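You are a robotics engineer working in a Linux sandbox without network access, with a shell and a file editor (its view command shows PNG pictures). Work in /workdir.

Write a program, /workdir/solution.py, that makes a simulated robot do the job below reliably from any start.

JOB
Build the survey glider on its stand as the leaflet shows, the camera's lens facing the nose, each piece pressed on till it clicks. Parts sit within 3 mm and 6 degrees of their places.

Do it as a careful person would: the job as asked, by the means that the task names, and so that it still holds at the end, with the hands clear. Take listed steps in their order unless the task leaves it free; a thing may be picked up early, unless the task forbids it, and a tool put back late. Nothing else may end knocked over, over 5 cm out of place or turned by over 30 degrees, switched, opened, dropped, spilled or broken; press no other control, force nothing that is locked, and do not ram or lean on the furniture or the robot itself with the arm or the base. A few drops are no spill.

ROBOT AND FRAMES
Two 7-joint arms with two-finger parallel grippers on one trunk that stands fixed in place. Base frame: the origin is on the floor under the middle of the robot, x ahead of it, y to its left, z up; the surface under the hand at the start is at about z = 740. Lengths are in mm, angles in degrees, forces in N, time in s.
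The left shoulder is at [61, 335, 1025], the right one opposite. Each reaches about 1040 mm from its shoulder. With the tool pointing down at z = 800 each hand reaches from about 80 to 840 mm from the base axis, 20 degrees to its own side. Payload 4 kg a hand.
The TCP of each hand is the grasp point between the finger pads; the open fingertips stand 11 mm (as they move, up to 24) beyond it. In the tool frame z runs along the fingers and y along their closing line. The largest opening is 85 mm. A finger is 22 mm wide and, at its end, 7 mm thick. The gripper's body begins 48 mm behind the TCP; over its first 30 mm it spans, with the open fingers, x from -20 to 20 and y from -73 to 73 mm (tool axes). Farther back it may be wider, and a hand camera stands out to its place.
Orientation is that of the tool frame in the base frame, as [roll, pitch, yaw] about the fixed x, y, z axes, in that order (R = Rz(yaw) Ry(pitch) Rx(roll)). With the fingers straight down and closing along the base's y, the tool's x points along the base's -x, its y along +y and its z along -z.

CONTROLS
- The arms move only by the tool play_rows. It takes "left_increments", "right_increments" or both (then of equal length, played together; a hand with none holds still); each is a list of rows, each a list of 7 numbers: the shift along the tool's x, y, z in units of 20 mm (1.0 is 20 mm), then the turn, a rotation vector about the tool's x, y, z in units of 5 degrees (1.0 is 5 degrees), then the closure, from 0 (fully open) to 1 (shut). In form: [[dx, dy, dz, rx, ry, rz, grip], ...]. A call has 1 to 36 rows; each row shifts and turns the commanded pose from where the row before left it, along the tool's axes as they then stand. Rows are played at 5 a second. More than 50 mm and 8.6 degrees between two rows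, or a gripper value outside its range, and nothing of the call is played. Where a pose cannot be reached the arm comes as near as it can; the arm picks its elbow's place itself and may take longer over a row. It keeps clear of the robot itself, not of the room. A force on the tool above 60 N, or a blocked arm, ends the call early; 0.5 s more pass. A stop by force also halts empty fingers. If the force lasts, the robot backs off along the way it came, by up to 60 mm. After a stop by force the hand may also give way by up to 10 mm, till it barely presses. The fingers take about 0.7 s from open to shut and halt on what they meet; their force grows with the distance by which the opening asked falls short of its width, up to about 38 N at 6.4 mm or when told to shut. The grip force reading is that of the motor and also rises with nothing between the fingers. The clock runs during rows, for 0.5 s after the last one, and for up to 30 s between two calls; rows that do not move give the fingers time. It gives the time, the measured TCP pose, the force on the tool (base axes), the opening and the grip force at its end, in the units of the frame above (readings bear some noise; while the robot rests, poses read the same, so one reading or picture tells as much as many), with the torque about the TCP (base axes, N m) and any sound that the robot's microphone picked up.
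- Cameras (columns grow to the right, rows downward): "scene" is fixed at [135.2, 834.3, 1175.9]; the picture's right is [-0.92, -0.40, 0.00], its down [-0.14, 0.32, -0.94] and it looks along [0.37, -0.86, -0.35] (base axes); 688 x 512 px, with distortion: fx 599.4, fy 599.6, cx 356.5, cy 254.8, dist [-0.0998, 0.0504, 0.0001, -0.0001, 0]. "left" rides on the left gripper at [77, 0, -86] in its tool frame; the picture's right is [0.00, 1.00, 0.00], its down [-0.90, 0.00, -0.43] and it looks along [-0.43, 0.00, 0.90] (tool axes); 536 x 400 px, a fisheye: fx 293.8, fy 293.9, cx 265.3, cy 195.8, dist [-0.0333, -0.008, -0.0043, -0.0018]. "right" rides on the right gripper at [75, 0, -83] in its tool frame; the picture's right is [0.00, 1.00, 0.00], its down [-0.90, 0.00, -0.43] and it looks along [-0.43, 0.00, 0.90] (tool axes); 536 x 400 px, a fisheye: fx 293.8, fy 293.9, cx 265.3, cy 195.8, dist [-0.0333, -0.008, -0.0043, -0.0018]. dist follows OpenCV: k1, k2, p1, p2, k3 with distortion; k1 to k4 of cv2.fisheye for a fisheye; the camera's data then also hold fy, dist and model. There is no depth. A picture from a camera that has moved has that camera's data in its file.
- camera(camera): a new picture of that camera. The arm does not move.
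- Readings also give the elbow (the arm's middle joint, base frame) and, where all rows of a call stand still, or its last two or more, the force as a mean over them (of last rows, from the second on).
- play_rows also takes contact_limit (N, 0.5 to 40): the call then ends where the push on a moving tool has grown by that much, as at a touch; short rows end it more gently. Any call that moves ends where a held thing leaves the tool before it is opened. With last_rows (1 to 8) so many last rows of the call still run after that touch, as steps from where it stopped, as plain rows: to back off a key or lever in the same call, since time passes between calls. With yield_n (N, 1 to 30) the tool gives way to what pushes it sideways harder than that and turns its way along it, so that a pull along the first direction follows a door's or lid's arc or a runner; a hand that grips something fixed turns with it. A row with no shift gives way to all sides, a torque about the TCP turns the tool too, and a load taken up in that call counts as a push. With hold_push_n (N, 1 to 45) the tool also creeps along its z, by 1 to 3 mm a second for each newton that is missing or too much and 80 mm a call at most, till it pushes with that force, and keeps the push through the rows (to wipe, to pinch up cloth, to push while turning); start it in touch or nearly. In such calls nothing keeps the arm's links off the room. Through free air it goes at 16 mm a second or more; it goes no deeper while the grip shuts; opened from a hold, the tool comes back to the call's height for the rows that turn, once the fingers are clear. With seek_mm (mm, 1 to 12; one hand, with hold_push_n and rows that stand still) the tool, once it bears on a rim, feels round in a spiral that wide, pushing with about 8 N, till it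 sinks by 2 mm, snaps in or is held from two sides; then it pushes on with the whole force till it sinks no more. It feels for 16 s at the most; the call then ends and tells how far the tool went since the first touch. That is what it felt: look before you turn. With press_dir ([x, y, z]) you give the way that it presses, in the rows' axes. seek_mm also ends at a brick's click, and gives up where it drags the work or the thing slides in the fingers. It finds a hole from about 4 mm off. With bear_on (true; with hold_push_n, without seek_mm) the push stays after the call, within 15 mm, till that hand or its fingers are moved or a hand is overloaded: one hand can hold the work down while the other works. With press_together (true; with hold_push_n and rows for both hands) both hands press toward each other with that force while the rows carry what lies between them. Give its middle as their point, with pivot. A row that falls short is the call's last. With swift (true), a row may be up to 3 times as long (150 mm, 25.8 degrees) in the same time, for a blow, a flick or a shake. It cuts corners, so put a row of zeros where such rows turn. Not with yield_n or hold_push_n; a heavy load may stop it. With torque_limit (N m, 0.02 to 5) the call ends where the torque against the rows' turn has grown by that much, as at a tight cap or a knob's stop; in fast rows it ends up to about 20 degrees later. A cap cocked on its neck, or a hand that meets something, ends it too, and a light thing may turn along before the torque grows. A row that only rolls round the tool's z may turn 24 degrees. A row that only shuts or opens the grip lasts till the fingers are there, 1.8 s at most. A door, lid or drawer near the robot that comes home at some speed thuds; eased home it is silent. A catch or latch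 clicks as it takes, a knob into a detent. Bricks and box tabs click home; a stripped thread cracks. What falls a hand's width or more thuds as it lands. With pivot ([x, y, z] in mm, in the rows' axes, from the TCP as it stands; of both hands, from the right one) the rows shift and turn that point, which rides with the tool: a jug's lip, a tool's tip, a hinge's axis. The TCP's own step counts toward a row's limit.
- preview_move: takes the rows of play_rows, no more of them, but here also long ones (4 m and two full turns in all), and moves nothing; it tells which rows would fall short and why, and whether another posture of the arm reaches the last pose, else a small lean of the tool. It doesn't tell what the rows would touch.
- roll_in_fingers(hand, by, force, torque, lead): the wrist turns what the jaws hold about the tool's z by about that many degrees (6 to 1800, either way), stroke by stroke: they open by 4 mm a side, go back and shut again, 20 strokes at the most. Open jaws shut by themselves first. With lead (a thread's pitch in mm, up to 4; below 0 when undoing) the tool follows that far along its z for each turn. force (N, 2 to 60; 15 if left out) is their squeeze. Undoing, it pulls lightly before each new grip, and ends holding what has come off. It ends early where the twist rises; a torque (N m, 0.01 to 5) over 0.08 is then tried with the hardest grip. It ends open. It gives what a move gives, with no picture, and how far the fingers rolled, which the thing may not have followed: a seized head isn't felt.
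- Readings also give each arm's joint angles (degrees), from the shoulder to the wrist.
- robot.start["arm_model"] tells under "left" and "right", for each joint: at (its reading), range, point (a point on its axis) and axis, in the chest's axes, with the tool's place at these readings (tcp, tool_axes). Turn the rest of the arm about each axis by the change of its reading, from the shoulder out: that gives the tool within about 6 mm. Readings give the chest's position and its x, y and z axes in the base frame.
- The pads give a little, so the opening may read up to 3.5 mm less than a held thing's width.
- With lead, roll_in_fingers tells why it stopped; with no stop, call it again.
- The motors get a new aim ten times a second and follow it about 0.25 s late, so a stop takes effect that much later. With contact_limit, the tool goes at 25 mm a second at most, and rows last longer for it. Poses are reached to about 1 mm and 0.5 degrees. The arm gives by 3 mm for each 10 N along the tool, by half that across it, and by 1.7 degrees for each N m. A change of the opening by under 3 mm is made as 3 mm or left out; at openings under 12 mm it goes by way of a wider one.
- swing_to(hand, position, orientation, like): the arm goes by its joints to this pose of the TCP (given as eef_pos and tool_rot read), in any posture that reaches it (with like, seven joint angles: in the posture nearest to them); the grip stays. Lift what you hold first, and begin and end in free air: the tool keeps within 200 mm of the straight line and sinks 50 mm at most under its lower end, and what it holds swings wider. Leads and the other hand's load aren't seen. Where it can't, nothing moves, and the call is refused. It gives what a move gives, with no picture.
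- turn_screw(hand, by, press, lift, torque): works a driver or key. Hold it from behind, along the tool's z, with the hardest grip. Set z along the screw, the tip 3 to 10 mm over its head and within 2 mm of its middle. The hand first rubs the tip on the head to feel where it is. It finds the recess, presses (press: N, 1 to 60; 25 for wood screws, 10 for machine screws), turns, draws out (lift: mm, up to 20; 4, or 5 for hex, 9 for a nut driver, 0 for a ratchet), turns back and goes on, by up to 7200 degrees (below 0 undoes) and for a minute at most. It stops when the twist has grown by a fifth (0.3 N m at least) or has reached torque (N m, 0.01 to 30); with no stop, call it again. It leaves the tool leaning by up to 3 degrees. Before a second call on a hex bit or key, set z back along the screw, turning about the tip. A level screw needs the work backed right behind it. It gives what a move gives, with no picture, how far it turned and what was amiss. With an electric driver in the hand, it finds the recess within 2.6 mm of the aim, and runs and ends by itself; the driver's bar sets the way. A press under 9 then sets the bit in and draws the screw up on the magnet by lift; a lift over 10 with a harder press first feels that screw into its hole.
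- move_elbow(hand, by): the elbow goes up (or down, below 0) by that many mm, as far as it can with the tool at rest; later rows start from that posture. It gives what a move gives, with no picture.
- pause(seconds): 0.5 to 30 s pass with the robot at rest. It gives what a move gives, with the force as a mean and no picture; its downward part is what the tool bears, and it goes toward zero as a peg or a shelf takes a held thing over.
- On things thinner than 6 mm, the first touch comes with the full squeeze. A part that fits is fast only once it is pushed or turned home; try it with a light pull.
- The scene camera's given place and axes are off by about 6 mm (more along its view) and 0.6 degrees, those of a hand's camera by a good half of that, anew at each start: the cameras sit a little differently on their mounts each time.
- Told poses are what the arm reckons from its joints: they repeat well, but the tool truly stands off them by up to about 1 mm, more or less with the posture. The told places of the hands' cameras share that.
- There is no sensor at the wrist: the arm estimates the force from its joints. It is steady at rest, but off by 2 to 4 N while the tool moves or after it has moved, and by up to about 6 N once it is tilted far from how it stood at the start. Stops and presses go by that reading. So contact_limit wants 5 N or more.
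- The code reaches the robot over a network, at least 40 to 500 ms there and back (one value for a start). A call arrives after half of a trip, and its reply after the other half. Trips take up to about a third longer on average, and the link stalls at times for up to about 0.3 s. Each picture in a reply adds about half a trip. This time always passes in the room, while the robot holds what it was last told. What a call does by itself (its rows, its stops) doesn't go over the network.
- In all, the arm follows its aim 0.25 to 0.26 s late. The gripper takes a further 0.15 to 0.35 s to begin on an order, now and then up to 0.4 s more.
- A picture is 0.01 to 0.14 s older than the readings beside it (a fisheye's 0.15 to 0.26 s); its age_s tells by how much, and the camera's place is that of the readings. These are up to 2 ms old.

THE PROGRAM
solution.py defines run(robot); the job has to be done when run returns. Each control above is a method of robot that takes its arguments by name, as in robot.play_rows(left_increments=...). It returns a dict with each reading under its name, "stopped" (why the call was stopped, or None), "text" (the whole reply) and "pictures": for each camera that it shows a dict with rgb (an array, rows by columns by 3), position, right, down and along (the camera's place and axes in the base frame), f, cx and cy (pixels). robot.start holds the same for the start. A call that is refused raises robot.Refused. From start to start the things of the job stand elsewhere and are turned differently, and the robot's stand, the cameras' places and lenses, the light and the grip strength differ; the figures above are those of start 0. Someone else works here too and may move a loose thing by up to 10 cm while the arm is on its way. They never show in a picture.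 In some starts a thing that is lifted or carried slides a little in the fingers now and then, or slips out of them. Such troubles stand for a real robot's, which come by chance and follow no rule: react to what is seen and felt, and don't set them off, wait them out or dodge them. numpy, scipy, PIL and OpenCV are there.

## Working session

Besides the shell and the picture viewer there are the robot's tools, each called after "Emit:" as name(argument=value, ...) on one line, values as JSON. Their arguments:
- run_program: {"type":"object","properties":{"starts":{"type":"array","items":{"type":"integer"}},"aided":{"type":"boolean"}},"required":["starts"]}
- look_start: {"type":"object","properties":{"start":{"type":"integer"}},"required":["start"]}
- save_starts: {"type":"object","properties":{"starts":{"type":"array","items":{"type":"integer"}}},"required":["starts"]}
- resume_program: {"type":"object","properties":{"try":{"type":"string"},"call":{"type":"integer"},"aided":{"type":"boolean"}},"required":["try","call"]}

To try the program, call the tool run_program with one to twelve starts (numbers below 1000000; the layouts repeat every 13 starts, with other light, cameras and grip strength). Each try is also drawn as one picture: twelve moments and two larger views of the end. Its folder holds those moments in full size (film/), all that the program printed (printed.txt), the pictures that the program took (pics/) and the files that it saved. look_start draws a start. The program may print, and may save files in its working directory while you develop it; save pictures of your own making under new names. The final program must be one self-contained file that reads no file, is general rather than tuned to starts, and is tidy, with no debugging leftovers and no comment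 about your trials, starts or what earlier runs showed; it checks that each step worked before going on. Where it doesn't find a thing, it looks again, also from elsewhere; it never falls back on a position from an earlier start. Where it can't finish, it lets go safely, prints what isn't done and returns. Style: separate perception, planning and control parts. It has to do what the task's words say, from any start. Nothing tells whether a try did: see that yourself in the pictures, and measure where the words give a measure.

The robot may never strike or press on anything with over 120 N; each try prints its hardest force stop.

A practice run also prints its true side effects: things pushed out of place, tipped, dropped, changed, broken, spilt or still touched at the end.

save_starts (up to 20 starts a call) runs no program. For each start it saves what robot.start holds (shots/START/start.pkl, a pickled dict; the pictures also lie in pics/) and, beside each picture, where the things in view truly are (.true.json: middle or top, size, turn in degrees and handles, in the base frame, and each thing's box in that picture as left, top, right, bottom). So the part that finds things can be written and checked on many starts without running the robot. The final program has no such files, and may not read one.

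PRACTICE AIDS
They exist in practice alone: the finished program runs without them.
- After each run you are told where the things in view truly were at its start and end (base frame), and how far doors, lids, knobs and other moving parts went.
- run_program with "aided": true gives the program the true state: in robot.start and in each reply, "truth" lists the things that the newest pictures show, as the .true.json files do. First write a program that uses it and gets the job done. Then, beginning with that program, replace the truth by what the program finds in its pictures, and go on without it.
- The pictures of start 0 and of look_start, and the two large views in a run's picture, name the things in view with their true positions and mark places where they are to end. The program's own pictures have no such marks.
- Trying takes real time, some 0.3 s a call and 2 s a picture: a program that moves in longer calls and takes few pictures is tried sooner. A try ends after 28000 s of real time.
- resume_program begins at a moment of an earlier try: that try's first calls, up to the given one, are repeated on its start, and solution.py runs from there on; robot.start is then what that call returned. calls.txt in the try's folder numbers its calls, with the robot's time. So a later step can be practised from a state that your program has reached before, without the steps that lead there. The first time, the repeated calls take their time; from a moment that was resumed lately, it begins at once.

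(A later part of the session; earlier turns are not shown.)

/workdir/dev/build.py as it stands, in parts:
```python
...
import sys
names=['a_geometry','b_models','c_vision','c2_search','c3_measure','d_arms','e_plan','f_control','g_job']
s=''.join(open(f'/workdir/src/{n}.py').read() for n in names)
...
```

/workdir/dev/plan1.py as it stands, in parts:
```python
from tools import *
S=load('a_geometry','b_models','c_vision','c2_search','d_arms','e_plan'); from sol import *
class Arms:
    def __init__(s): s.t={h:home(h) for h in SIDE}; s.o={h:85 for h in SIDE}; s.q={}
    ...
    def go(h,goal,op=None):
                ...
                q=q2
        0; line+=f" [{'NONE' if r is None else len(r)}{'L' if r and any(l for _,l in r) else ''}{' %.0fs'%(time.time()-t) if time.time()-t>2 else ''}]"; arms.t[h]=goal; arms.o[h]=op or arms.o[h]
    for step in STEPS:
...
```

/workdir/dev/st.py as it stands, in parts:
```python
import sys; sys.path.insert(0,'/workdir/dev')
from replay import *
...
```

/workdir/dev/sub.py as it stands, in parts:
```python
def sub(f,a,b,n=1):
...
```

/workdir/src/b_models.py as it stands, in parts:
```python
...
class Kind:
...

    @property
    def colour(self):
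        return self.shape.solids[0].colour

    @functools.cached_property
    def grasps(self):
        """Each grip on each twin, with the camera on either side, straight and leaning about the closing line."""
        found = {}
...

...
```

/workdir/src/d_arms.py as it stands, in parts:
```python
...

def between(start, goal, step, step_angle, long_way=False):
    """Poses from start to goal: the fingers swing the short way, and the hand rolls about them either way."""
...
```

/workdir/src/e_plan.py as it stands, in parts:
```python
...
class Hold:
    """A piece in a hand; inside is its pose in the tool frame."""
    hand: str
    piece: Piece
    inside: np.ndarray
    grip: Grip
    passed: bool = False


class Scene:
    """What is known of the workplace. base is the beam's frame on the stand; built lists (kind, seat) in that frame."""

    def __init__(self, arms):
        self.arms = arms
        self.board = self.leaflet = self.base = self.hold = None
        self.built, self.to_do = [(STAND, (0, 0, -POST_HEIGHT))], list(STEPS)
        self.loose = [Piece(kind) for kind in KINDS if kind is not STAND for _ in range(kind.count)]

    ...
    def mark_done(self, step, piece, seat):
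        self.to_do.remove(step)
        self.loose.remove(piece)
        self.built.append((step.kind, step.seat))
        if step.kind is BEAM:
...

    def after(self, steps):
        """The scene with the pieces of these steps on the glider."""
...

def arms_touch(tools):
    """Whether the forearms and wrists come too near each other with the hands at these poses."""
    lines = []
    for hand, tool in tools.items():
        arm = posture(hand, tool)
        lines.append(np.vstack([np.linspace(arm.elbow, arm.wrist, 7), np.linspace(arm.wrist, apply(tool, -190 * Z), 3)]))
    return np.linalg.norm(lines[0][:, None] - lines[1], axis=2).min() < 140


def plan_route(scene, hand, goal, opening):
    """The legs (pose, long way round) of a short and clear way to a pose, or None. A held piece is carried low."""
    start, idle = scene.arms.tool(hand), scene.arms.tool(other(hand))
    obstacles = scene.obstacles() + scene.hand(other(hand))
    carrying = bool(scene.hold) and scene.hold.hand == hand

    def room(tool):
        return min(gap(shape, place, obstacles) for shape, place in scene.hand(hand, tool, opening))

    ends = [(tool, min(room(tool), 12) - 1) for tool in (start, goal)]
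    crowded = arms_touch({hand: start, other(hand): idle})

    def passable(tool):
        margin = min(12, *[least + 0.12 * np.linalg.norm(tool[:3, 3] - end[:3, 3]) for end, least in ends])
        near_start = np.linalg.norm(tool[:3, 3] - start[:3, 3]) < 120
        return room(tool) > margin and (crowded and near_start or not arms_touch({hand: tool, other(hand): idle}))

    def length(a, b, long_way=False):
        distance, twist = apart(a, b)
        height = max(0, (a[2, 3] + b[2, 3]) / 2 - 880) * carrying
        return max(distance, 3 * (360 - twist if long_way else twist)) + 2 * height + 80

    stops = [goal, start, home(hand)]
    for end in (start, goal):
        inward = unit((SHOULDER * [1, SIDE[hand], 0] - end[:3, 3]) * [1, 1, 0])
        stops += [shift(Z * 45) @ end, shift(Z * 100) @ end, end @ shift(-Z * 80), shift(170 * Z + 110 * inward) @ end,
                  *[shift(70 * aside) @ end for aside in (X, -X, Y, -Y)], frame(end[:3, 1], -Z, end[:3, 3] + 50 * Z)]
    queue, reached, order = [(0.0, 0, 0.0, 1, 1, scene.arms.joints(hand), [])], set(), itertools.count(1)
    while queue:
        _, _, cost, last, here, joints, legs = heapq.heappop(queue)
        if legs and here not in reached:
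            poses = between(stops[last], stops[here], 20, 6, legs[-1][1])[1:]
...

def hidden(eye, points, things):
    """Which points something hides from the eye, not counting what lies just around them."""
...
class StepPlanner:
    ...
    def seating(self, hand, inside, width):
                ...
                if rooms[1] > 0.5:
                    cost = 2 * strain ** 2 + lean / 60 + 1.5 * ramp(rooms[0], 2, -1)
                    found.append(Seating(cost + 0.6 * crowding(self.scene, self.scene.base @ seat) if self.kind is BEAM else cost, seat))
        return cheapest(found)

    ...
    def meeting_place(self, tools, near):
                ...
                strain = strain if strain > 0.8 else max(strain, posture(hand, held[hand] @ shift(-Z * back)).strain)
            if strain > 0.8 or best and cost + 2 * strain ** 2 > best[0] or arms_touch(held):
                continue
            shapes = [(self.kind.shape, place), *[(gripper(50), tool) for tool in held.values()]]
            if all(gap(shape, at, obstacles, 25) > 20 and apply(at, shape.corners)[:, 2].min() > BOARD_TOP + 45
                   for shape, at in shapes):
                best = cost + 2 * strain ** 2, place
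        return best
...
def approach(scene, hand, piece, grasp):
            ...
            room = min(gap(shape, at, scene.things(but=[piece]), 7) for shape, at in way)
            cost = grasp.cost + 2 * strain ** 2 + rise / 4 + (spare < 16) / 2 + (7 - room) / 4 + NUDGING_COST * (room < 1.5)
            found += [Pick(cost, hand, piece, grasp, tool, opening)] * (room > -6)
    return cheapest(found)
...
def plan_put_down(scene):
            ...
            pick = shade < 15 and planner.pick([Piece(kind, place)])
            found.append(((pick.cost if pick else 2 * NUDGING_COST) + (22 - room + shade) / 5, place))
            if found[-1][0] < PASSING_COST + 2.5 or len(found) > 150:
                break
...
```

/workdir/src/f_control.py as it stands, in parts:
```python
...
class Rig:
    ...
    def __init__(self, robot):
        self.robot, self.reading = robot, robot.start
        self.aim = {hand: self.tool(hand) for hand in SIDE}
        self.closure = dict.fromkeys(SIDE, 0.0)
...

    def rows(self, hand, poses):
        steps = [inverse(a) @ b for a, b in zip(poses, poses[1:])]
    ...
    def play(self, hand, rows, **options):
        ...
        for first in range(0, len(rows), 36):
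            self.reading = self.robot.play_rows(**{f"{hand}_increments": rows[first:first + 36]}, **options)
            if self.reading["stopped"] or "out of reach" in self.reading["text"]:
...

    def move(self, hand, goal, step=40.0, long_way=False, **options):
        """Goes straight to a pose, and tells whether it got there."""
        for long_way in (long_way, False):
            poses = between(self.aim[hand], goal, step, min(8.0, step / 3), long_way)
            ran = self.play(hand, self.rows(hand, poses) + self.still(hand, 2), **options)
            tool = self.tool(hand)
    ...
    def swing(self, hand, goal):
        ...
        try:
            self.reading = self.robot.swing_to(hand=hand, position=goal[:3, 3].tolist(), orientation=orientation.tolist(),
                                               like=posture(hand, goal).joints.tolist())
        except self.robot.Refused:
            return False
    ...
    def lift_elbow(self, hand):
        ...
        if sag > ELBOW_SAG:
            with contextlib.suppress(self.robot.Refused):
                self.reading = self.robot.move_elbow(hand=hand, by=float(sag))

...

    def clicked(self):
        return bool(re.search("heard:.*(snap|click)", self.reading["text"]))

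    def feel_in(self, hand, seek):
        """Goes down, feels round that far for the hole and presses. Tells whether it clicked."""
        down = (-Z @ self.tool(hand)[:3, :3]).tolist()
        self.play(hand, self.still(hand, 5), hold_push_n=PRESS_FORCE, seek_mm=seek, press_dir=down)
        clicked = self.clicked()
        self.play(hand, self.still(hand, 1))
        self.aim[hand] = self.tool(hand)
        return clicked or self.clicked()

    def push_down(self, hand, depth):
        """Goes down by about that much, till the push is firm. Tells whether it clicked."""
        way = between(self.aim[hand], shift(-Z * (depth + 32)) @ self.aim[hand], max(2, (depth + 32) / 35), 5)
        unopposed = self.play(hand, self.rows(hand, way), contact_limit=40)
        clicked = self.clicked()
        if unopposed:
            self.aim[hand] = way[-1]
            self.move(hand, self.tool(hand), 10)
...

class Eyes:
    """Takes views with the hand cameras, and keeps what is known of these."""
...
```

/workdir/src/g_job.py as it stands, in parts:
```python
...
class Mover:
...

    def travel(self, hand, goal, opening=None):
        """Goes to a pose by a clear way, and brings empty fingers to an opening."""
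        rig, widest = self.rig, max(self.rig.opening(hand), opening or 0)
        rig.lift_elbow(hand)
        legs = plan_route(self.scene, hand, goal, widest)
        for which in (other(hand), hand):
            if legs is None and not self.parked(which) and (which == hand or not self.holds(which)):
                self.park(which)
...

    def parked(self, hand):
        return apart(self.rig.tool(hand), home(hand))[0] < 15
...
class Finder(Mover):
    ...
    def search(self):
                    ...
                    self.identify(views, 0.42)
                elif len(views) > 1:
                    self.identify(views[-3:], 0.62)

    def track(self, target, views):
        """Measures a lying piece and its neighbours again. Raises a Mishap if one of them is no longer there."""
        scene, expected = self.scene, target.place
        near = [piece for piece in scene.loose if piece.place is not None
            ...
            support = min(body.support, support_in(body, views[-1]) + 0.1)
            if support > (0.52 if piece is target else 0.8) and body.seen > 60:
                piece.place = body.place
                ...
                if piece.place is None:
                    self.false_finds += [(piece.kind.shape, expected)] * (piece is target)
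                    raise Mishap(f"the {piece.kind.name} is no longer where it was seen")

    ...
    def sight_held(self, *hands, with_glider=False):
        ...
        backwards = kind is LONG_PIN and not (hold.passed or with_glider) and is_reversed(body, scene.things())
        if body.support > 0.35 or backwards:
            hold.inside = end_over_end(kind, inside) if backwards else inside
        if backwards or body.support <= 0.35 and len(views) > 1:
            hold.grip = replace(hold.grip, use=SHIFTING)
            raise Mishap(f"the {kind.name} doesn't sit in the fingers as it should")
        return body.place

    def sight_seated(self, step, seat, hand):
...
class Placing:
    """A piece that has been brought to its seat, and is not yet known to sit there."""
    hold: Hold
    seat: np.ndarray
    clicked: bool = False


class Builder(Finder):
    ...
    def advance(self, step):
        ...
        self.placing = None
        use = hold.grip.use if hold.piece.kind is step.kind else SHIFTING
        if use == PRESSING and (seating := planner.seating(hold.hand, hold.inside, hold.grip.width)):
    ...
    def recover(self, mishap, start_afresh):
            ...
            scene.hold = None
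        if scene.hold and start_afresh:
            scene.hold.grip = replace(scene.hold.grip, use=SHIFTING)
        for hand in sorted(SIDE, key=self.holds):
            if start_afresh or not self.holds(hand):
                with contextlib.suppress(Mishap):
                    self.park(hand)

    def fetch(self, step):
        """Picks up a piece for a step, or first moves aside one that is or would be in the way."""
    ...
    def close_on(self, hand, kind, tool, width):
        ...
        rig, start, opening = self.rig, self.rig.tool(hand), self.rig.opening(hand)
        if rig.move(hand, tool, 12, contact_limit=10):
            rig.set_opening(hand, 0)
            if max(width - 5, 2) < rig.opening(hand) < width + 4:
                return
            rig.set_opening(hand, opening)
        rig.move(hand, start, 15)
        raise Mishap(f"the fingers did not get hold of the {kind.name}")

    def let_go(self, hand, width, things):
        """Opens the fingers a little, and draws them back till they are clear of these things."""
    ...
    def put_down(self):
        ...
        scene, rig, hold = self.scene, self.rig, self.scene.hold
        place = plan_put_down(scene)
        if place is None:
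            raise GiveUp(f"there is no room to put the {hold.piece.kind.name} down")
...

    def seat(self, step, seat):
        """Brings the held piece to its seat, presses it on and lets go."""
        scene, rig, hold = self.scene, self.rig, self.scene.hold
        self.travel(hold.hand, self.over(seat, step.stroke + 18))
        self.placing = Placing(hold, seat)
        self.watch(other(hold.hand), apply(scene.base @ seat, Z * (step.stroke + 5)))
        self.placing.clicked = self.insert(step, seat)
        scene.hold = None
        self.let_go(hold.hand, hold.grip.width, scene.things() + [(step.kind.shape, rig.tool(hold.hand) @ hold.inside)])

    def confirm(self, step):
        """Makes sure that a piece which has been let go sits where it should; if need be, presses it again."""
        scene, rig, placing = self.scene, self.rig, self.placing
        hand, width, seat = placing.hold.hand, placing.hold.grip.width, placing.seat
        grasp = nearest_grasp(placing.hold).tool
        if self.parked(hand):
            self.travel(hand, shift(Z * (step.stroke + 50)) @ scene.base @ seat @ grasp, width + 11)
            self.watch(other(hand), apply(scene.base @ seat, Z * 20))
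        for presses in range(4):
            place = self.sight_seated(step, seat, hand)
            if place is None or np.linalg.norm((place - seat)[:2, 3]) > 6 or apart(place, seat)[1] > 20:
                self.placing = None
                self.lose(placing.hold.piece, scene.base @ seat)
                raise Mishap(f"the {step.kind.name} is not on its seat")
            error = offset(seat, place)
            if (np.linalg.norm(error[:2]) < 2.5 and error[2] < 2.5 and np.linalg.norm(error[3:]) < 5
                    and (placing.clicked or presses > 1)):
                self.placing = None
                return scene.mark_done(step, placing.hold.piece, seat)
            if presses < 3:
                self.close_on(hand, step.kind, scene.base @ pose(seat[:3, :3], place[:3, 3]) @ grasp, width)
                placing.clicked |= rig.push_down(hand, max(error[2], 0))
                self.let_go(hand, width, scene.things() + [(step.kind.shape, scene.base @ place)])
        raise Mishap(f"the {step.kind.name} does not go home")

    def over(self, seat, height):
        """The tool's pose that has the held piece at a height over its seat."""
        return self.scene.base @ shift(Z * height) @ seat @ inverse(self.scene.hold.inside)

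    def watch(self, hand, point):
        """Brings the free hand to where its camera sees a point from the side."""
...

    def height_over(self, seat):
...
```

```bash
cd /workdir && cp -r src /tmp/src_before_$(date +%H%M) && cat > /tmp/e1.py <<'EOF'
import sys; sys.path.insert(0,'/workdir/dev')
from sub import sub
# ---- roll
s=open('/workdir/src/d_arms.py').read()
i=s.index('def between(')
s=s[:i]+'''def swing_and_roll(start, goal, roll_near=0.0):
    """The rotation vector that swings the fingers the short way, and the roll about them that is left to do."""
    swing = unit(np.cross(start[:3, 2], goal[:3, 2])) * angle(start[:3, 2], goal[:3, 2])
    roll = signed_angles((turn(swing) @ start)[:3, 0], goal[:3, 0], goal[:3, 2])
    return swing, float(roll_near + (roll - roll_near + 180) % 360 - 180)


def between(start, goal, step, step_angle, roll_near=0.0):
    """Poses along a straight line from start to goal; the hand rolls the way round that is nearer to roll_near."""
    swing, roll = swing_and_roll(start, goal, roll_near)
    way = goal[:3, 3] - start[:3, 3]
    count = int(np.ceil(max(np.linalg.norm(way) / step, np.hypot(roll, np.linalg.norm(swing)) / step_angle, 1)))
    return [pose((turn(swing * s) @ start @ turn(Z * roll * s))[:3, :3], start[:3, 3] + way * s)
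            for s in np.arange(count + 1) / count]
'''
open('/workdir/src/d_arms.py','w').write(s)

s=open('/workdir/src/e_plan.py').read()
i=s.index('def arms_touch('); j=s.index('def hidden(')
s=s[:i]+'''def arms_touch(tools):
    """Whether the two arms come too near each other with the hands at these poses."""
    lines = []
    for hand, tool in tools.items():
        arm = posture(hand, tool)
        joints = SHOULDER * [1, SIDE[hand], 1], arm.elbow, arm.wrist, apply(tool, -190 * Z)
        lines.append(np.vstack([np.linspace(a, b, 7) for a, b in zip(joints, joints[1:])]))
    return np.linalg.norm(lines[0][:, None] - lines[1], axis=2).min() < 140


def routes(scene, hand, goal, opening):
    """Clear ways to a pose, the shortest first, each as a list of legs (pose, roll). A held piece is carried low."""
    start, idle = scene.arms.tool(hand), scene.arms.tool(other(hand))
    obstacles = scene.obstacles() + scene.hand(other(hand))
    carrying = bool(scene.hold) and scene.hold.hand == hand

    def room(tool):
        return min(gap(shape, place, obstacles) for shape, place in scene.hand(hand, tool, opening))

    ends = [(tool, min(room(tool), 12) - 1) for tool in (start, goal)]
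    crowded = arms_touch({hand: start, other(hand): idle})

    def passable(tool):
        margin = min(12, *[least + 0.12 * np.linalg.norm(tool[:3, 3] - end[:3, 3]) for end, least in ends])
        near_start = np.linalg.norm(tool[:3, 3] - start[:3, 3]) < 120
        return room(tool) > margin and (crowded and near_start or not arms_touch({hand: tool, other(hand): idle}))

    def length(a, b, roll):
        twist = np.hypot(roll, angle(a[:3, 2], b[:3, 2]))
        height = max(0, (a[2, 3] + b[2, 3]) / 2 - 880) * carrying
        return max(np.linalg.norm(a[:3, 3] - b[:3, 3]), 3 * twist) + 2 * height + 80

    stops = [goal, start, home(hand)]
    for end in (start, goal):
        inward = unit((SHOULDER * [1, SIDE[hand], 0] - end[:3, 3]) * [1, 1, 0])
        stops += [shift(Z * 45) @ end, shift(Z * 100) @ end, end @ shift(-Z * 80), shift(170 * Z + 110 * inward) @ end,
                  *[shift(70 * aside) @ end for aside in (X, -X, Y, -Y)], frame(end[:3, 1], -Z, end[:3, 3] + 50 * Z)]
    ahead = [0] + [length(stop, goal, swing_and_roll(stop, goal)[1]) for stop in stops[1:]]
    queue = [(0.0, 0, 0.0, 1, 1, scene.arms.joints(hand), [])] * bool(passable(goal))
    reached, order = set(), itertools.count(1)
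    while queue:
        _, _, cost, last, here, joints, legs = heapq.heappop(queue)
        if here in reached:
            continue
        if legs:
            poses = between(stops[last], stops[here], 20, 6, legs[-1][1])[1:]
            joints = settled(hand, follow(hand, joints, poses), stops[here])
            if joints is None or not all(map(passable, poses[::-1])):
                continue
        if here == 0:
            yield legs
            continue
        reached.add(here)
        for there in set(range(len(stops))) - reached:
            short = swing_and_roll(stops[here], stops[there])[1]
            for roll in [short] + [short - np.copysign(360, short)] * (abs(short) > 40):
                total, way = cost + length(stops[here], stops[there], roll), legs + [(stops[there], roll)]
                heapq.heappush(queue, (total + ahead[there], next(order), total, here, there, joints, way))


def viewpoints(scene, hand, mount, target, other_eye):
    """Poses from which a hand's camera sees a point from the side, across the other camera's sight; best first."""
    obstacles, busy = scene.obstacles() + scene.hand(other(hand)), scene.arms.tool(other(hand))
    level, queue = np.array([1.0, 1, 0]), []
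    for bearing, slope, distance in itertools.product(range(0, 360, 30), (22, 38), (180, 250)):
        sight = turn(Z * bearing) @ turn(Y * (90 + slope))
        eye = target - distance * sight[:3, 2]
        in_line = abs(unit(sight[:3, 2] * level) @ unit((target - other_eye) * level))
        reaching_over = ramp(SIDE[hand] * (eye - target)[1], 120, -60)
        cost = 0.6 * in_line + reaching_over + distance / 250 + slope / 80
        for roll, nod in itertools.product((0, 180, 70, -70, 125, -125), (8, 22, 36)):
            rotation = (sight @ turn(Z * roll) @ turn(Y * nod))[:3, :3]
            tool = pose(rotation, eye - rotation @ mount[:3, 3])
            arm = posture(hand, tool)
            if arm.strain < 0.8 and abs(arm.wrist[1]) < 560 and arm.wrist[2] > 960:
                effort = 1.5 * arm.strain + abs(nod - 15) / 100 + apart(tool, scene.arms.tool(hand))[1] / 400
                queue.append((cost + effort + scene.wariness(hand, tool), tool))
    marks = target + np.array(list(itertools.product((-8, 8), (-8, 8), (-12, 10))))
    for _, tool in sorted(queue, key=lambda entry: entry[0]):
        shape, eye = gripper(FULL_OPENING), apply(tool, mount[:3, 3])
        if (apply(tool, shape.corners)[:, 2].min() > BOARD_TOP + 70 and gap(shape, tool, obstacles, 25) > 20
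                and not arms_touch({hand: tool, other(hand): busy})
                and hidden(eye, marks, [(fingers(FULL_OPENING), tool), *obstacles]).mean() < 0.3):
            yield tool


'''+s[j:]
open('/workdir/src/e_plan.py','w').write(s)

sub('e_plan','''    """What is known of the workplace. base is the beam's frame on the stand; built lists (kind, seat) in that frame."""
''','''    """What is known of the workplace.

    base is the beam's frame on the stand, and built lists (kind, seat) in that frame; setbacks lists the
    (hand, pose) at which something has failed during the present step.
    """
''')
sub('e_plan','''        self.built, self.to_do = [(STAND, (0, 0, -POST_HEIGHT))], list(STEPS)
''','''        self.built, self.to_do, self.setbacks = [(STAND, (0, 0, -POST_HEIGHT))], list(STEPS), []
''')
sub('e_plan','''        self.to_do.remove(step)
''','''        self.to_do.remove(step)
        self.setbacks.clear()
''')
sub('e_plan','''    def after(self, steps):''','''    def wariness(self, hand, tool):
        """The cost of going back to about where this hand has had setbacks."""
        differences = [apart(tool, at) for which, at in self.setbacks if which == hand]
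        return sum(2.5 * ramp(distance, 200, 120) * ramp(twist, 35, 5) for distance, twist in differences)

    def after(self, steps):''')
sub('e_plan','''                    cost = 2 * strain ** 2 + lean / 60 + 1.5 * ramp(rooms[0], 2, -1)
                    found.append(Seating(cost + 0.6 * crowding(self.scene, self.scene.base @ seat) if self.kind is BEAM else cost, seat))
''','''                    cost = 2 * strain ** 2 + lean / 60 + 1.5 * ramp(rooms[0], 2, -1) + self.scene.wariness(hand, tool)
                    cost += 0.6 * crowding(self.scene, self.scene.base @ seat) if self.kind is BEAM else 0
                    found.append(Seating(cost, seat))
''')
sub('e_plan','''            if strain > 0.8 or best and cost + 2 * strain ** 2 > best[0] or arms_touch(held):
                continue
''','''            cost += 2 * strain ** 2 + sum(self.scene.wariness(hand, tool) for hand, tool in held.items())
            if strain > 0.8 or best and cost > best[0] or arms_touch(held):
                continue
''')
sub('e_plan','best = cost + 2 * strain ** 2, place','best = cost, place')
sub('e_plan','''            cost = grasp.cost + 2 * strain ** 2 + rise / 4 + (spare < 16) / 2 + (7 - room) / 4 + NUDGING_COST * (room < 1.5)
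''','''            cost = grasp.cost + 2 * strain ** 2 + rise / 4 + (spare < 16) / 2 + scene.wariness(hand, tool)
            cost += (7 - room) / 4 + NUDGING_COST * (room < 1.5)
''')
sub('e_plan','''            found.append(((pick.cost if pick else 2 * NUDGING_COST) + (22 - room + shade) / 5, place))
''','''            cost = (pick.cost if pick else 2 * NUDGING_COST) + (22 - room + shade) / 5
            found.append((cost + 2 * scene.wariness(hold.hand, tool), place))
''')

# ---- control
sub('f_control','''        self.robot, self.reading = robot, robot.start
''','''        self.robot, self.reading, self.clicks = robot, robot.start, 0
''')
sub('f_control','''    def rows(self, hand, poses):''','''    def call(self, control, **arguments):
        """Uses one of the robot's controls; keeps the readings, and counts the clicks that were heard."""
        self.reading = getattr(self.robot, control)(**arguments)
        self.clicks += bool(re.search("heard:.*(snap|click)", self.reading["text"]))

    def rows(self, hand, poses):''')
sub('f_control','''self.reading = self.robot.play_rows(**{f"{hand}_increments": rows[first:first + 36]}, **options)''','''self.call("play_rows", **{f"{hand}_increments": rows[first:first + 36]}, **options)''')
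sub('f_control','''    def move(self, hand, goal, step=40.0, long_way=False, **options):
        """Goes straight to a pose, and tells whether it got there."""
        for long_way in (long_way, False):
            poses = between(self.aim[hand], goal, step, min(8.0, step / 3), long_way)
''','''    def can_go(self, hand, legs):
        """Asks the robot whether the hand can follow some legs (pose, roll)."""
        for step in (40, 80, 160, 320):
            poses = [self.aim[hand]]
            for goal, roll in legs:
                poses += between(poses[-1], goal, step, step / 5, roll)[1:]
            if len(poses) <= 37:
                break
        try:
            return "fall short" not in self.robot.preview_move(**{f"{hand}_increments": self.rows(hand, poses)})["text"]
        except self.robot.Refused:
            return False

    def move(self, hand, goal, step=40.0, roll=0.0, **options):
        """Goes straight to a pose, rolling by about that much, and tells whether it got there."""
        for roll_near in (roll, 0.0):
            poses = between(self.aim[hand], goal, step, min(8.0, step / 3), roll_near)
''')
sub('f_control','''            self.reading = self.robot.swing_to(hand=hand, position=goal[:3, 3].tolist(), orientation=orientation.tolist(),
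                                               like=posture(hand, goal).joints.tolist())
''','''            self.call("swing_to", hand=hand, position=goal[:3, 3].tolist(), orientation=orientation.tolist(),
                      like=posture(hand, goal).joints.tolist())
''')
sub('f_control','self.reading = self.robot.move_elbow(hand=hand, by=float(sag))','self.call("move_elbow", hand=hand, by=float(sag))')
s=open('/workdir/src/f_control.py').read()
i=s.index('    def clicked(self):'); j=s.index('class Eyes:')
s=s[:i]+'''    def feel_in(self, hand, seek):
        """Goes down, feels round that far for the hole and presses."""
        down = (-Z @ self.tool(hand)[:3, :3]).tolist()
        self.play(hand, self.still(hand, 5), hold_push_n=PRESS_FORCE, seek_mm=seek, press_dir=down)
        self.play(hand, self.still(hand, 1))
        self.aim[hand] = self.tool(hand)

    def push_down(self, hand, depth):
        """Goes down by about that much, till the push is firm."""
        way = between(self.aim[hand], shift(-Z * (depth + 32)) @ self.aim[hand], max(2, (depth + 32) / 35), 5)
        if self.play(hand, self.rows(hand, way), contact_limit=40):
            self.aim[hand] = way[-1]
            self.move(hand, self.tool(hand), 10)


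'''+s[j:]
open('/workdir/src/f_control.py','w').write(s)
EOF
python3 /tmp/e1.py; grep -n "long_way\|plan_route\|clicked" src/*.py dev/*.py | cut -c1-160
```

```text
src/g_job.py:36:        legs = plan_route(self.scene, hand, goal, widest)
src/g_job.py:40:                legs = plan_route(self.scene, hand, goal, widest)
src/g_job.py:43:        for leg, long_way in legs:
src/g_job.py:46:            self.go(hand, leg, long_way=long_way)
src/g_job.py:59:            for leg, long_way in plan_route(self.scene, hand, home(hand), rig.opening(hand)) or ():
src/g_job.py:60:                if not rig.move(hand, leg, long_way=long_way):
src/g_job.py:134:                if not self.holds(hand) and plan_route(scene, hand, tool, FULL_OPENING):
src/g_job.py:199:    clicked: bool = False
src/g_job.py:364:        self.placing.clicked = self.insert(step, seat)
src/g_job.py:384:                    and (placing.clicked or presses > 1)):
src/g_job.py:389:                placing.clicked |= rig.push_down(hand, max(error[2], 0))
src/g_job.py:401:            if plan_route(self.scene, hand, tool, FULL_OPENING):
src/g_job.py:406:        """Lines the held piece up and presses, till it has gone on. Tells whether it clicked."""
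src/g_job.py:420:        """Eases a piece that has stuck on its way, sets it straight and pushes again. Tells whether it clicked."""
dev/plan1.py:20:        t=time.time(); r=plan_route(sc,h,goal,max(arms.o[h],op or 0))
dev/plan1.py:21:        if r is None and apart(arms.t[other(h)],home(other(h)))[0]>5: line+=' park'; go(other(h),home(other(h))); r=plan_route(sc,h,goal,max(arm
dev/plan1.py:22:        if r is None and apart(arms.t[h],home(h))[0]>5: line+=' SELFPARK'; arms.t[h]=home(h); r=plan_route(sc,h,goal,max(arms.o[h],op or 0))
```

```bash
cd /workdir && cat > /tmp/e2.py <<'EOF'
import sys; sys.path.insert(0,'/workdir/dev')
from sub import sub
sub('e_plan','''    """A piece in a hand; inside is its pose in the tool frame."""
    hand: str
    piece: Piece
    inside: np.ndarray
    grip: Grip
    passed: bool = False
''','''    """A piece in a hand; inside is its pose in the tool frame. A doubtful one is to be put down and looked at anew."""
    hand: str
    piece: Piece
    inside: np.ndarray
    grip: Grip
    passed: bool = False
    doubtful: bool = False
''')
sub('f_control','''        self.reading = getattr(self.robot, control)(**arguments)
''','''        try:
            self.reading = getattr(self.robot, control)(**arguments)
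        except self.robot.Refused as refusal:
            raise Mishap(f"the robot refuses: {refusal}") from refusal
''')
sub('f_control','''        try:
            self.call("swing_to", hand=hand, position=goal[:3, 3].tolist(), orientation=orientation.tolist(),
                      like=posture(hand, goal).joints.tolist())
        except self.robot.Refused:
            return False
''','''        with contextlib.suppress(Mishap):
            self.call("swing_to", hand=hand, position=goal[:3, 3].tolist(), orientation=orientation.tolist(),
                      like=posture(hand, goal).joints.tolist())
''')
sub('f_control','with contextlib.suppress(self.robot.Refused):','with contextlib.suppress(Mishap):')

s=open('/workdir/src/g_job.py').read()
i=s.index('    def travel(self'); j=s.index('    def parked(self')
s=s[:i]+'''    @contextlib.contextmanager
    def attempt(self, hand, tool):
        """Notes a setback at this pose if what it encloses fails, other than by a slip."""
        try:
            yield
        except Mishap as mishap:
            self.scene.setbacks += [] if isinstance(mishap, Slip) else [(hand, tool)]
            raise

    def route(self, hand, goal, opening=0.0):
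        """The legs of a clear way to a pose that the arm can follow, or None."""
        self.rig.lift_elbow(hand)
        ways = routes(self.scene, hand, goal, max(self.rig.opening(hand), opening))
        return next((legs for legs in itertools.islice(ways, 3) if self.rig.can_go(hand, legs)), None)

    def travel(self, hand, goal, opening=0.0, legs=None):
        """Goes to a pose by a clear way, and brings empty fingers to an opening."""
        rig, scene, widest = self.rig, self.scene, gripper(max(self.rig.opening(hand), opening))
        with self.attempt(hand, goal):
            legs = legs or self.route(hand, goal, opening)
            for which in (other(hand), hand):
                if not legs and not self.parked(which) and (which == hand or not self.holds(which)):
                    self.park(which)
                    legs = self.route(hand, goal, opening)
            if not legs:
                raise Mishap(f"there is no clear way for the {hand} hand")
            for leg, roll in legs:
                if opening and gap(widest, rig.tool(hand), scene.obstacles() + scene.hand(other(hand))) > 8:
                    rig.order_opening(hand, opening)
                self.go(hand, leg, roll=roll)
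                rig.lift_elbow(hand)
        if opening and abs(rig.opening(hand) - opening) > 4:
            rig.set_opening(hand, opening)

'''+s[j:]
open('/workdir/src/g_job.py','w').write(s)
sub('g_job','''            rig.lift_elbow(hand)
            for leg, long_way in plan_route(self.scene, hand, home(hand), rig.opening(hand)) or ():
                if not rig.move(hand, leg, long_way=long_way):
''','''            legs = self.route(hand, home(hand)) or next(routes(self.scene, hand, home(hand), rig.opening(hand)), [])
            for leg, roll in legs:
                if not rig.move(hand, leg, roll=roll):
''')
sub('g_job','''                if not self.holds(hand) and plan_route(scene, hand, tool, FULL_OPENING):
                    self.travel(hand, tool, FULL_OPENING)
''','''                if not self.holds(hand) and (legs := self.route(hand, tool, FULL_OPENING)):
                    self.travel(hand, tool, FULL_OPENING, legs)
''')
sub('g_job','''                elif len(views) > 1:
                    self.identify(views[-3:], 0.62)
''','''                elif len(views) > 1:
                    self.identify(views[-3:], 0.62)
        if self.false_finds:
            self.false_finds = []
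            self.identify(views, 0.42)
''')
sub('g_job','''            if support > (0.52 if piece is target else 0.8) and body.seen > 60:''','''            if support > (piece.kind.fair_support if piece is target else 0.8) and body.seen > 60:''')
sub('g_job','''                    self.false_finds += [(piece.kind.shape, expected)] * (piece is target)
''','''                    self.false_finds += [(piece.kind.shape, expected)] if piece is target and support < 0.35 else []
''')
sub('b_models','''    @functools.cached_property
    def grasps(self):''','''    @property
    def fair_support(self):
        """The share of its outline that a fit finds at least, in a close view. Black shows least."""
        return 0.42 if self.colour == "dark" else 0.52

    @functools.cached_property
    def grasps(self):''')
sub('g_job','''        if body.support > 0.35 or backwards:
            hold.inside = end_over_end(kind, inside) if backwards else inside
        if backwards or body.support <= 0.35 and len(views) > 1:
            hold.grip = replace(hold.grip, use=SHIFTING)
            raise Mishap(f"the {kind.name} doesn't sit in the fingers as it should")
        return body.place
''','''        clear = body.support > kind.fair_support - 0.17
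        if clear or backwards:
            hold.inside = end_over_end(kind, inside) if backwards else inside
        if backwards or len(views) > 1 and body.support < (0.12 if kind is SHORT_PIN else 0.35):
            hold.doubtful = True
            raise Mishap(f"the {kind.name} doesn't sit in the fingers as it should")
        return body.place if clear else own.tool @ hold.inside
''')
sub('g_job','''    """A piece that has been brought to its seat, and is not yet known to sit there."""
    hold: Hold
    seat: np.ndarray
    clicked: bool = False
''','''    """A piece that has been brought to its seat, and is not yet known to sit there; clicks counts those heard before."""
    hold: Hold
    seat: np.ndarray
    clicks: int
''')
sub('g_job','use = hold.grip.use if hold.piece.kind is step.kind else SHIFTING','use = hold.grip.use if hold.piece.kind is step.kind and not hold.doubtful else SHIFTING')
sub('g_job','''        if scene.hold and start_afresh:
            scene.hold.grip = replace(scene.hold.grip, use=SHIFTING)
''','''        if scene.hold and start_afresh:
            scene.hold.doubtful = True
''')
sub('g_job','''        if rig.move(hand, tool, 12, contact_limit=10):
            rig.set_opening(hand, 0)
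            if max(width - 5, 2) < rig.opening(hand) < width + 4:
                return
            rig.set_opening(hand, opening)
        rig.move(hand, start, 15)
''','''        if rig.move(hand, tool, 12, contact_limit=10):
            with contextlib.suppress(Slip):
                rig.set_opening(hand, 0)
                if max(width - 5, 2) < rig.opening(hand) < width + 4:
                    return
            rig.set_opening(hand, opening)
        rig.move(hand, start, 15)
        self.scene.setbacks.append((hand, tool))
''')
sub('g_job','''        place = plan_put_down(scene)
        if place is None:''','''        self.park(other(hold.hand))
        place = plan_put_down(scene)
        if place is None:''')
s=open('/workdir/src/g_job.py').read()
i=s.index('    def seat(self'); j=s.index('    def height_over(self')
s=s[:i]+'''    def seat(self, step, seat):
        """Brings the held piece to its seat, presses it on and lets go."""
        scene, rig, hold = self.scene, self.rig, self.scene.hold
        self.travel(hold.hand, self.over(seat, step.stroke + 18))
        self.placing = Placing(hold, seat, rig.clicks)
        self.watch(other(hold.hand), apply(scene.base @ seat, Z * (step.stroke + 5)))
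        with self.attempt(hold.hand, self.over(seat, 0)):
            self.insert(step, seat)
        self.release()

    def release(self):
        scene, hold = self.scene, self.scene.hold
        place, scene.hold = self.rig.tool(hold.hand) @ hold.inside, None
        self.let_go(hold.hand, hold.grip.width, scene.things() + [(hold.piece.kind.shape, place)])

    def clicked(self):
        return self.rig.clicks > self.placing.clicks

    def confirm(self, step):
        """Makes sure that a piece which has been let go has clicked and sits where it should; else presses it again."""
        scene, rig, hold, seat = self.scene, self.rig, self.placing.hold, self.placing.seat
        hand, grasp, holds_fast = hold.hand, nearest_grasp(hold).tool, False
        if self.parked(hand):
            self.travel(hand, shift(Z * (step.stroke + 50)) @ scene.base @ seat @ grasp, hold.grip.width + 11)
            self.watch(other(hand), apply(scene.base @ seat, Z * 20))
        for presses in range(5):
            place = self.sight_seated(step, seat, hand)
            if place is None or np.linalg.norm((place - seat)[:2, 3]) > 6 or apart(place, seat)[1] > 20:
                self.placing = None
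                self.lose(hold.piece, scene.base @ seat)
                raise Mishap(f"the {step.kind.name} is not on its seat")
            error = offset(seat, place)
            if (np.linalg.norm(error[:2]) < 2.5 and error[2] < 2.5 and np.linalg.norm(error[3:]) < 5
                    and (self.clicked() or holds_fast)):
                self.placing = None
                return scene.mark_done(step, hold.piece, seat)
            if presses < 4:
                place = scene.base @ pose(seat[:3, :3], place[:3, 3])
                self.close_on(hand, step.kind, place @ grasp, hold.grip.width)
                scene.hold = replace(hold, inside=inverse(rig.tool(hand)) @ place)
                if presses == 3 and not self.clicked():
                    holds_fast = self.try_pull(step, seat, error[2])
                rig.push_down(hand, max(error[2], 0))
                self.release()
        raise Mishap(f"the {step.kind.name} does not go home")

    def try_pull(self, step, seat, height):
        """Pulls lightly at a piece that has not clicked. If it is loose, it may be the wrong way round: it is taken off."""
        rig, hold = self.rig, self.scene.hold
        start = rig.tool(hold.hand)
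        rig.move(hold.hand, shift(Z * 9) @ start, 3, contact_limit=10)
        if self.height_over(seat) < height + 4:
            return rig.move(hold.hand, start, 3)
        hold.doubtful = True
        self.go(hold.hand, self.over(seat, step.stroke + 15), 6)
        raise Mishap(f"the {step.kind.name} does not click")

    def over(self, seat, height):
        """The tool's pose that has the held piece at a height over its seat."""
        return self.scene.base @ shift(Z * height) @ seat @ inverse(self.scene.hold.inside)

    def watch(self, hand, point):
        """Brings the free hand to where its camera sees a point from the side; if it can't, it looks on from home."""
        other_eye = apply(self.rig.tool(other(hand)), self.eyes.mount[other(hand)][:3, 3])
        for _ in range(2):
            for _ in range(4):
                tool = next(viewpoints(self.scene, hand, self.eyes.mount[hand], point, other_eye), home(hand))
                if legs := self.route(hand, tool, FULL_OPENING):
                    return self.travel(hand, tool, FULL_OPENING, legs)
                self.scene.setbacks.append((hand, tool))
            self.park(hand)

    def insert(self, step, seat):
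        """Lines the held piece up and presses, till it has gone on."""
        rig, hand = self.rig, self.scene.hold.hand
        for seek in (3, 5, 7):
            for height in (9, 4):
                self.height_over(seat)
                self.go(hand, self.over(shift(Y * step.aside) @ seat, step.stroke + height), 6)
            rig.feel_in(hand, seek)
            if self.clicked():
                return
            if (height := self.height_over(seat)) < step.stroke - 5:
                return self.push_home(step, seat, height)
            self.go(hand, shift(Z * 16) @ rig.tool(hand), 8)
        raise Mishap(f"the {step.kind.name} does not go on")

    def push_home(self, step, seat, height):
        """Eases a piece that has stuck on its way, sets it straight and pushes again."""
        hand = self.scene.hold.hand
        for aside in (2 * step.aside, 3 * step.aside):
            if height > 3:
                self.rig.move(hand, self.over(shift(Y * aside) @ seat, height + 2), 4)
            self.rig.push_down(hand, height + 2)
            if self.clicked() or (height := self.height_over(seat)) < 3:
                return

'''+s[j:]
open('/workdir/src/g_job.py','w').write(s)
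sub('/workdir/dev/plan1.py','class Arms:','plan_route=lambda *a:next(routes(*a),None)\nclass Arms:')
sub('/workdir/dev/plan1.py',"any(l for _,l in r)","any(abs(l)>180 for _,l in r)")
EOF
python3 /tmp/e2.py; ls v/det*.pkl; cat dev/det2.py | head -40; cat dev/tools.py
```

```text
v/det1.pkl
v/det2.pkl
v/det3.pkl
v/det4.pkl
v/det5.pkl
v/det6.pkl
# detection on the close-up runs, to seed the bundle adjustment
from tools import *
S=load('a_geometry','b_models','c_vision','c2_search'); from sol import *
for run,st,board in [('004_start0',0,(500,40)),('008_start20',20,None),('008_start15',15,None)]:
    A=pickle.load(open(f'runs/{run}/shots.pkl','rb')); views=make_views(S,A); T=truth(st)
    t=[t for t in T if 'board' in t['name'] or t['name']=='stand'][-1]; board=shift((*t['centre'][:2],BOARD_TOP))@turn(Z*(t['yaw']+90))
    known=[(RACK,board),(LEAFLET,board@shift((180,0,-8.6)))]; res=[]
    for k in KINDS:
        for t in [t for t in T if t['name']==k.name]:
            c=np.array(t['centre']); vs=sorted([v for v in views if v.shows(v.project(c),30) and v.uncovered([])[tuple(v.project(c).astype(int)[::-1])]],key=lambda v:np.linalg.norm(v.eye-c))[:4]
            if not vs: continue
            B=[]
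            for up in (k.ups[:1] if t['tilt']<45 and k.ups[0] is Z else [Z] if t['tilt']<45 else [u for u in k.ups if abs(u[2])<.5]):
                for yaw in (range(0,360,90) if t['tilt']<45 else range(0,360,20)):
                    p=turn(Z*(yaw+t['yaw']))@k.resting(up); p=shift(c-apply(p,k.shape.centre))@p
                    b=Body(k.shape,p,(3,3,2,3,3,15)); fit([b],vs[:2],reaches=(8,3)); B.append(b)
            b=max(B,key=lambda b:b.evidence); fit([b],vs,reaches=(6,3,2))
            print(run,k.name,(apply(b.place,k.shape.centre)-c).round(1),round(b.support,2))
            if b.support>.35: res.append((k.name,b.place,t))
    pickle.dump((board,res),open(f'v/seed_{run}.pkl','wb'))
import sys,pickle,json,os,time
sys.path[:0]=['/workdir/src','/workdir/dev']
import numpy as np, cv2
def load(*names):
    g={'__name__':'sol'}
    import types; m=types.ModuleType('sol'); sys.modules['sol']=m
    for n in names: exec(compile(open(f'/workdir/src/{n}.py').read(),f'/workdir/src/{n}.py','exec'),m.__dict__)
    return m
def told(p):
    M=np.array([p['right'],p['down'],p['along']],float); u,_,v=np.linalg.svd(M); T=np.eye(4); T[:3,:3]=(u@v).T; T[:3,3]=p['position']; return T
def draw(traces,px=330,pad=12,gamma=.75):
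    traces=[t for t in traces if len(t.points)]
    if not traces: return np.zeros((px,px,3),np.uint8)
    v=traces[0].view; U=np.vstack([t.pixels() for t in traces]); c=(U.min(0)+U.max(0))/2; half=(U.max(0)-U.min(0)).max()/2+pad; s=px/2/half
    M=np.array([[s,0,px/2-s*c[0]],[0,s,px/2-s*c[1]]])
    im=cv2.warpAffine(v.rgb,M,(px,px),flags=cv2.INTER_CUBIC); im=(255*np.clip(im/260,0,1)**gamma).astype(np.uint8)[:,:,::-1].copy()
    for t in traces:
        for u,e,w in zip(t.pixels(),t.edges,t.trust):
            q=u*s+M[:,2]; cv2.circle(im,(int(q[0]*8),int(q[1]*8)),7,(255,0,255),-1,cv2.LINE_AA,3)
            if w>.2: q=e*s+M[:,2]; cv2.circle(im,(int(q[0]*8),int(q[1]*8)),5,(0,255,255),-1,cv2.LINE_AA,3)
    return im
def grid(ims,f,n=6):
    ims=list(ims)
    while len(ims)%n: ims.append(ims[0]*0)
    cv2.imwrite(f,np.vstack([np.hstack(ims[i:i+n]) for i in range(0,len(ims),n)]))
def label(im,t): cv2.putText(im,t,(4,14),0,.45,(0,0,0),3); cv2.putText(im,t,(4,14),0,.45,(255,255,255),1); return im
from scipy.spatial.transform import Rotation as _R
def toolpose(r,h):
    T=np.eye(4); T[:3,:3]=_R.from_euler('xyz',r[h+'_tool_rot'],degrees=True).as_matrix(); T[:3,3]=r[h+'_eef_pos']; return T
NAMES={'glider stand':'stand','fuselage beam':'beam','long jumbo pin':'long pin','short jumbo pin':'short pin','tail fin':'fin'}
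def truth(start):
    s=start if os.path.exists(f'shots/{start}') else start%13; th={}
    for c in ['scene','left','right']:
        for t in json.load(open(f'shots/{s}/pics/000_{c}.true.json'))['things']:
            if 'centre' in t: th[(t['name'],tuple(t['centre']))]={**t,'name':NAMES.get(t['name'],t['name'])}
    return list(th.values())
def make_views(S,A,cal=True):
    out=[]
    for h in('left','right'):
        B=[s for s in A if s['cam']==h]
        if not B: continue
        for s in B: s['green']=S.board_colour(s['pic']['rgb'])
        g=np.median([s['green'] for s in B if s['green'] is not None],0)
        C=[S.inverse(toolpose(s['read'],h))@told(s['pic']) for s in B]; mount=np.median(C,0); u,_,v=np.linalg.svd(mount[:3,:3]); mount[:3,:3]=u@v
        vs=[]
        for s in B:
            hands=[((S.fingers if k==h else S.gripper)(int(round(min(85,s['read'][k+'_grip_width'])))),toolpose(s['read'],k)) for k in('left','right')]
            v=S.View(s['pic'],told(s['pic'])@S.inverse(mount),mount,g if s['green'] is None else s['green'],hands); v.shot=s; vs.append(v)
        o=[v for v in vs if v.shot['read'][h+'_grip_width']>84][:8]
        if o: S.calibrate_on_pads(o)
        for v in vs: v.mount=o[0].mount if o else mount
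        out+=vs
    return out
```

```bash
cd /workdir && (ALL=1 timeout 550 python3 dev/plan1.py 1 2 3 > /tmp/p1.txt 2>&1 &  ALL=1 timeout 550 python3 dev/plan1.py 4 5 6 > /tmp/p2.txt 2>&1; wait); cat /tmp/p1.txt /tmp/p2.txt | grep -E "==|NO|SELF|PUT|ASIDE|[0-9]s\]|Error|v0\.[6-9]|park" | cut -c1-220; grep -c . /tmp/p1.txt /tmp/p2.txt
```

```text
== start 1
long pin in hole 8 pick r g(0, -4.5, 34)X l0 c8.0 [1] [1] PUTDOWN [1] pick r g(0, -4.5, 5)X l0 c2.4 [1] [1] meet g(0, 0, 24)Y l0 c0.4 z827 [2] [1] seat l c0.0 [1] v0.0 [1] [1] (4s)
long pin in hole 9 ASIDE short pin pick r g(0, -4.5, 5)X l0 c0.1 [1] [1] PUTDOWN [1] pick r g(0, -4.5, 5)X l0 c3.7 [1] [1] meet g(0, 0, 24)Y l0 c0.2 z823 [1] [1] seat l c0.0 [2] v0.0 [1] [1] (5s)
green-tipped wing  ASIDE canopy pick l g(0, -7, 7)X l0 c0.2 [1] [1] PUTDOWN [1] pick l g(0, -5, 4)X l0 c0.2 [1] [2] seat l c0.0 [2] v0.0 [1] [1] (2s)
red-tipped wing    ASIDE tailplane pick r g(0, 0, 8.5)Y l0 c0.2 [1] [1] PUTDOWN [1] pick r g(0, 5, 11.5)X l0 c0.4 [1] [1] seat r c0.1 [2] v0.1 [1] [1] (1s)
== start 2
green-tipped wing  ASIDE red-tipped wing pick r g(0, 5, 11.5)X l10 c0.8 [1] [1] PUTDOWN [1] ASIDE tailplane pick r g(0, 0, 8.5)Y l0 c0.1 [1] [1] PUTDOWN [1] pick l g(0, -5, 4)X l-10 c3.4 [1] [1] seat l c1.1 [2] v0.0 [1] 
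== start 3
green-tipped wing  ASIDE camera pod pick l g(3.75, 0, 8)X l0 c0.1 [1] [1] PUTDOWN [1] pick l g(0, -5, 4)X l0 c0.2 [1] [2] seat l c0.0 [2] v0.0 [1] [1] (3s)
== start 4
long pin in hole 8 pick r g(0, -4.5, 34)X l10 c8.8 [1] [1] PUTDOWN [1] pick r g(0, -4.5, 5)X l0 c2.4 [1] [1] meet g(0, 0, 24)Y l0 c0.3 z833 [1] [1] seat l c0.0 [1] v0.0 [1] [1] (2s)
long pin in hole 9 pick r g(8, -4, 29.8)Z l0 c9.7 [1] [1] PUTDOWN [1] pick r g(0, -4.5, 5)X l0 c2.4 [1] [1] meet g(0, 0, 24)Y l0 c0.1 z823 [1] [1] seat l c0.0 [2] v0.0 [1] [1] (2s)
short pin in hole  pick r g(8, -4, 19.8)Z l0 c10.6 [1] [1] PUTDOWN [1] pick r g(0, -4.5, 5)X l0 c2.4 [1] [1] meet g(0, 0, 24)Y l0 c0.2 z865 [1] [1] seat l c0.0 [1] v0.0 [1] [1] (3s)
green-tipped wing  ASIDE fin pick l g(0, -6.5, 7)X l0 c0.2 [1] [1] PUTDOWN [1] pick l g(0, -5, 4)X l0 c0.4 [1] [2] seat l c0.0 [2] v0.0 [1] [1] (6s)
== start 5
long pin in hole 8 pick l g(0, -4.5, 5)X l0 c3.7 [1] [2] meet g(0, 0, 24)Y l0 c0.7 z833 [1] [1L] seat r c0.0 park [1] [1] v0.0 [1] [1] (3s)
green-tipped wing  ASIDE wing clamp pick l g(0, 0, 4)Y l0 c0.1 [1] [1] PUTDOWN [2] ASIDE camera pod pick l g(0, 0, 5)Y l0 c0.1 [1] [1] PUTDOWN [1] pick l g(0, -5, 4)X l0 c0.3 [1] [2] seat l c0.0 [2] v0.0 [1] [1] (2s)
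== start 6
long pin in hole 4 pick r g(0, -4.5, 5)X l0 c3.5 [1] [1] meet g(0, 0, 24)Y l0 c0.6 z834 [1] [1] seat l c0.0 [1] v0.0 park [1] [2L] [1] (7s)
long pin in hole 8 pick l g(0, -4.5, 5)X l0 c3.6 [1] [1] meet g(0, 0, 24)Y l0 c0.5 z834 [1] [1L] seat r c0.0 [1L] v0.0 park [1] [2L] [1L] (7s)
long pin in hole 9 pick l g(0, -4.5, 5)X l0 c4.1 [1] [1] meet g(0, 0, 24)Y l0 c0.7 z834 [1] [1L] seat r c0.0 [3L] v0.0 park [1] [2L] [1L] (5s)
short pin in hole  pick l g(0, -4.5, 5)X l0 c3.6 [1] [1] meet g(0, 0, 24)Y l0 c0.6 z839 [1] [1L] seat r c0.0 [1L] v0.0 park [1] [2L] [1L] (7s)
green-tipped wing  ASIDE red-tipped wing pick l g(0, 5, 11.5)X l0 c0.1 [1] [2] PUTDOWN [3] ASIDE tailplane pick r g(0, 0, 8.5)Y l0 c0.3 [1] [1] PUTDOWN [1] pick l g(0, -5, 4)X l-10 c1.2 [1] [1L] seat l c0.2 [2L] v0.1 [1]
/tmp/p1.txt:45
/tmp/p2.txt:45
```

```bash
cd /workdir && python3 - <<'EOF'
import sys; sys.path.insert(0,'dev')
from sub import sub
sub('/workdir/dev/plan1.py',"""        if r is None and apart(arms.t[other(h)],home(other(h)))[0]>5:""","""        if r is None and not (sc.hold and sc.hold.hand!=h) and apart(arms.t[other(h)],home(other(h)))[0]>5:""")
sub('/workdir/dev/plan1.py',"""        if r is None and apart(arms.t[h],home(h))[0]>5: line+=' SELFPARK';""","""        if r is None and apart(arms.t[h],home(h))[0]>5: line+=' SELFPARK'+str(plan_route(sc,h,home(h),85) is not None);""")
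EOF
WHY=1 timeout 500 python3 dev/plan1.py 6 2>&1 | cut -c1-250 | head -60
```

```text
== start 6
long pin in hole 3 pick r g(0, -4.5, 5)X l0 c3.1 [1] [1] meet g(0, 0, 24)Y l0 c0.9 z834 [1] [1L] seat l c0.0 [1L] v0.0 [1L] [1L] (8s)
long pin in hole 4 pick r g(0, -4.5, 5)X l0 c3.5 [1] [1] meet g(0, 0, 24)Y l0 c0.6 z834 [1] [1] seat l c0.0 [1] v0.0 SELFPARKFalse [1] [1] (7s)
long pin in hole 8 pick l g(0, -4.5, 5)X l0 c3.6 [1] [1] meet g(0, 0, 24)Y l0 c0.5 z834 [1] [1L] seat r c0.0 [1L] v0.0 SELFPARKFalse [1L] [1L] (8s)
long pin in hole 9 pick l g(0, -4.5, 5)X l0 c4.1 [1] [1] meet g(0, 0, 24)Y l0 c0.7 z834 [1] [1L] seat r c0.0 [3L] v0.0 SELFPARKFalse [1L] [1L] (5s)
short pin in hole  pick l g(0, -4.5, 5)X l0 c3.6 [1] [1] meet g(0, 0, 24)Y l0 c0.6 z839 [1] [1L] seat r c0.0 [1L] v0.0 SELFPARKFalse [1L] [1L] (8s)
green-tipped wing  ASIDE red-tipped wing pick l g(0, 5, 11.5)X l0 c0.1 [1] [2] PUTDOWN [3] ASIDE tailplane pick r g(0, 0, 8.5)Y l0 c0.3 [1] [1] PUTDOWN [1] pick l g(0, -5, 4)X l-10 c1.2 [1] [1L] seat l c0.2 [2L] v0.1 [1] [1] (4s)
wing clamp         pick l g(0, 0, 4)Y l-20 c2.0 [1] [1] seat l c0.3 [2] v0.0 [1L] [1L] (1s)
```

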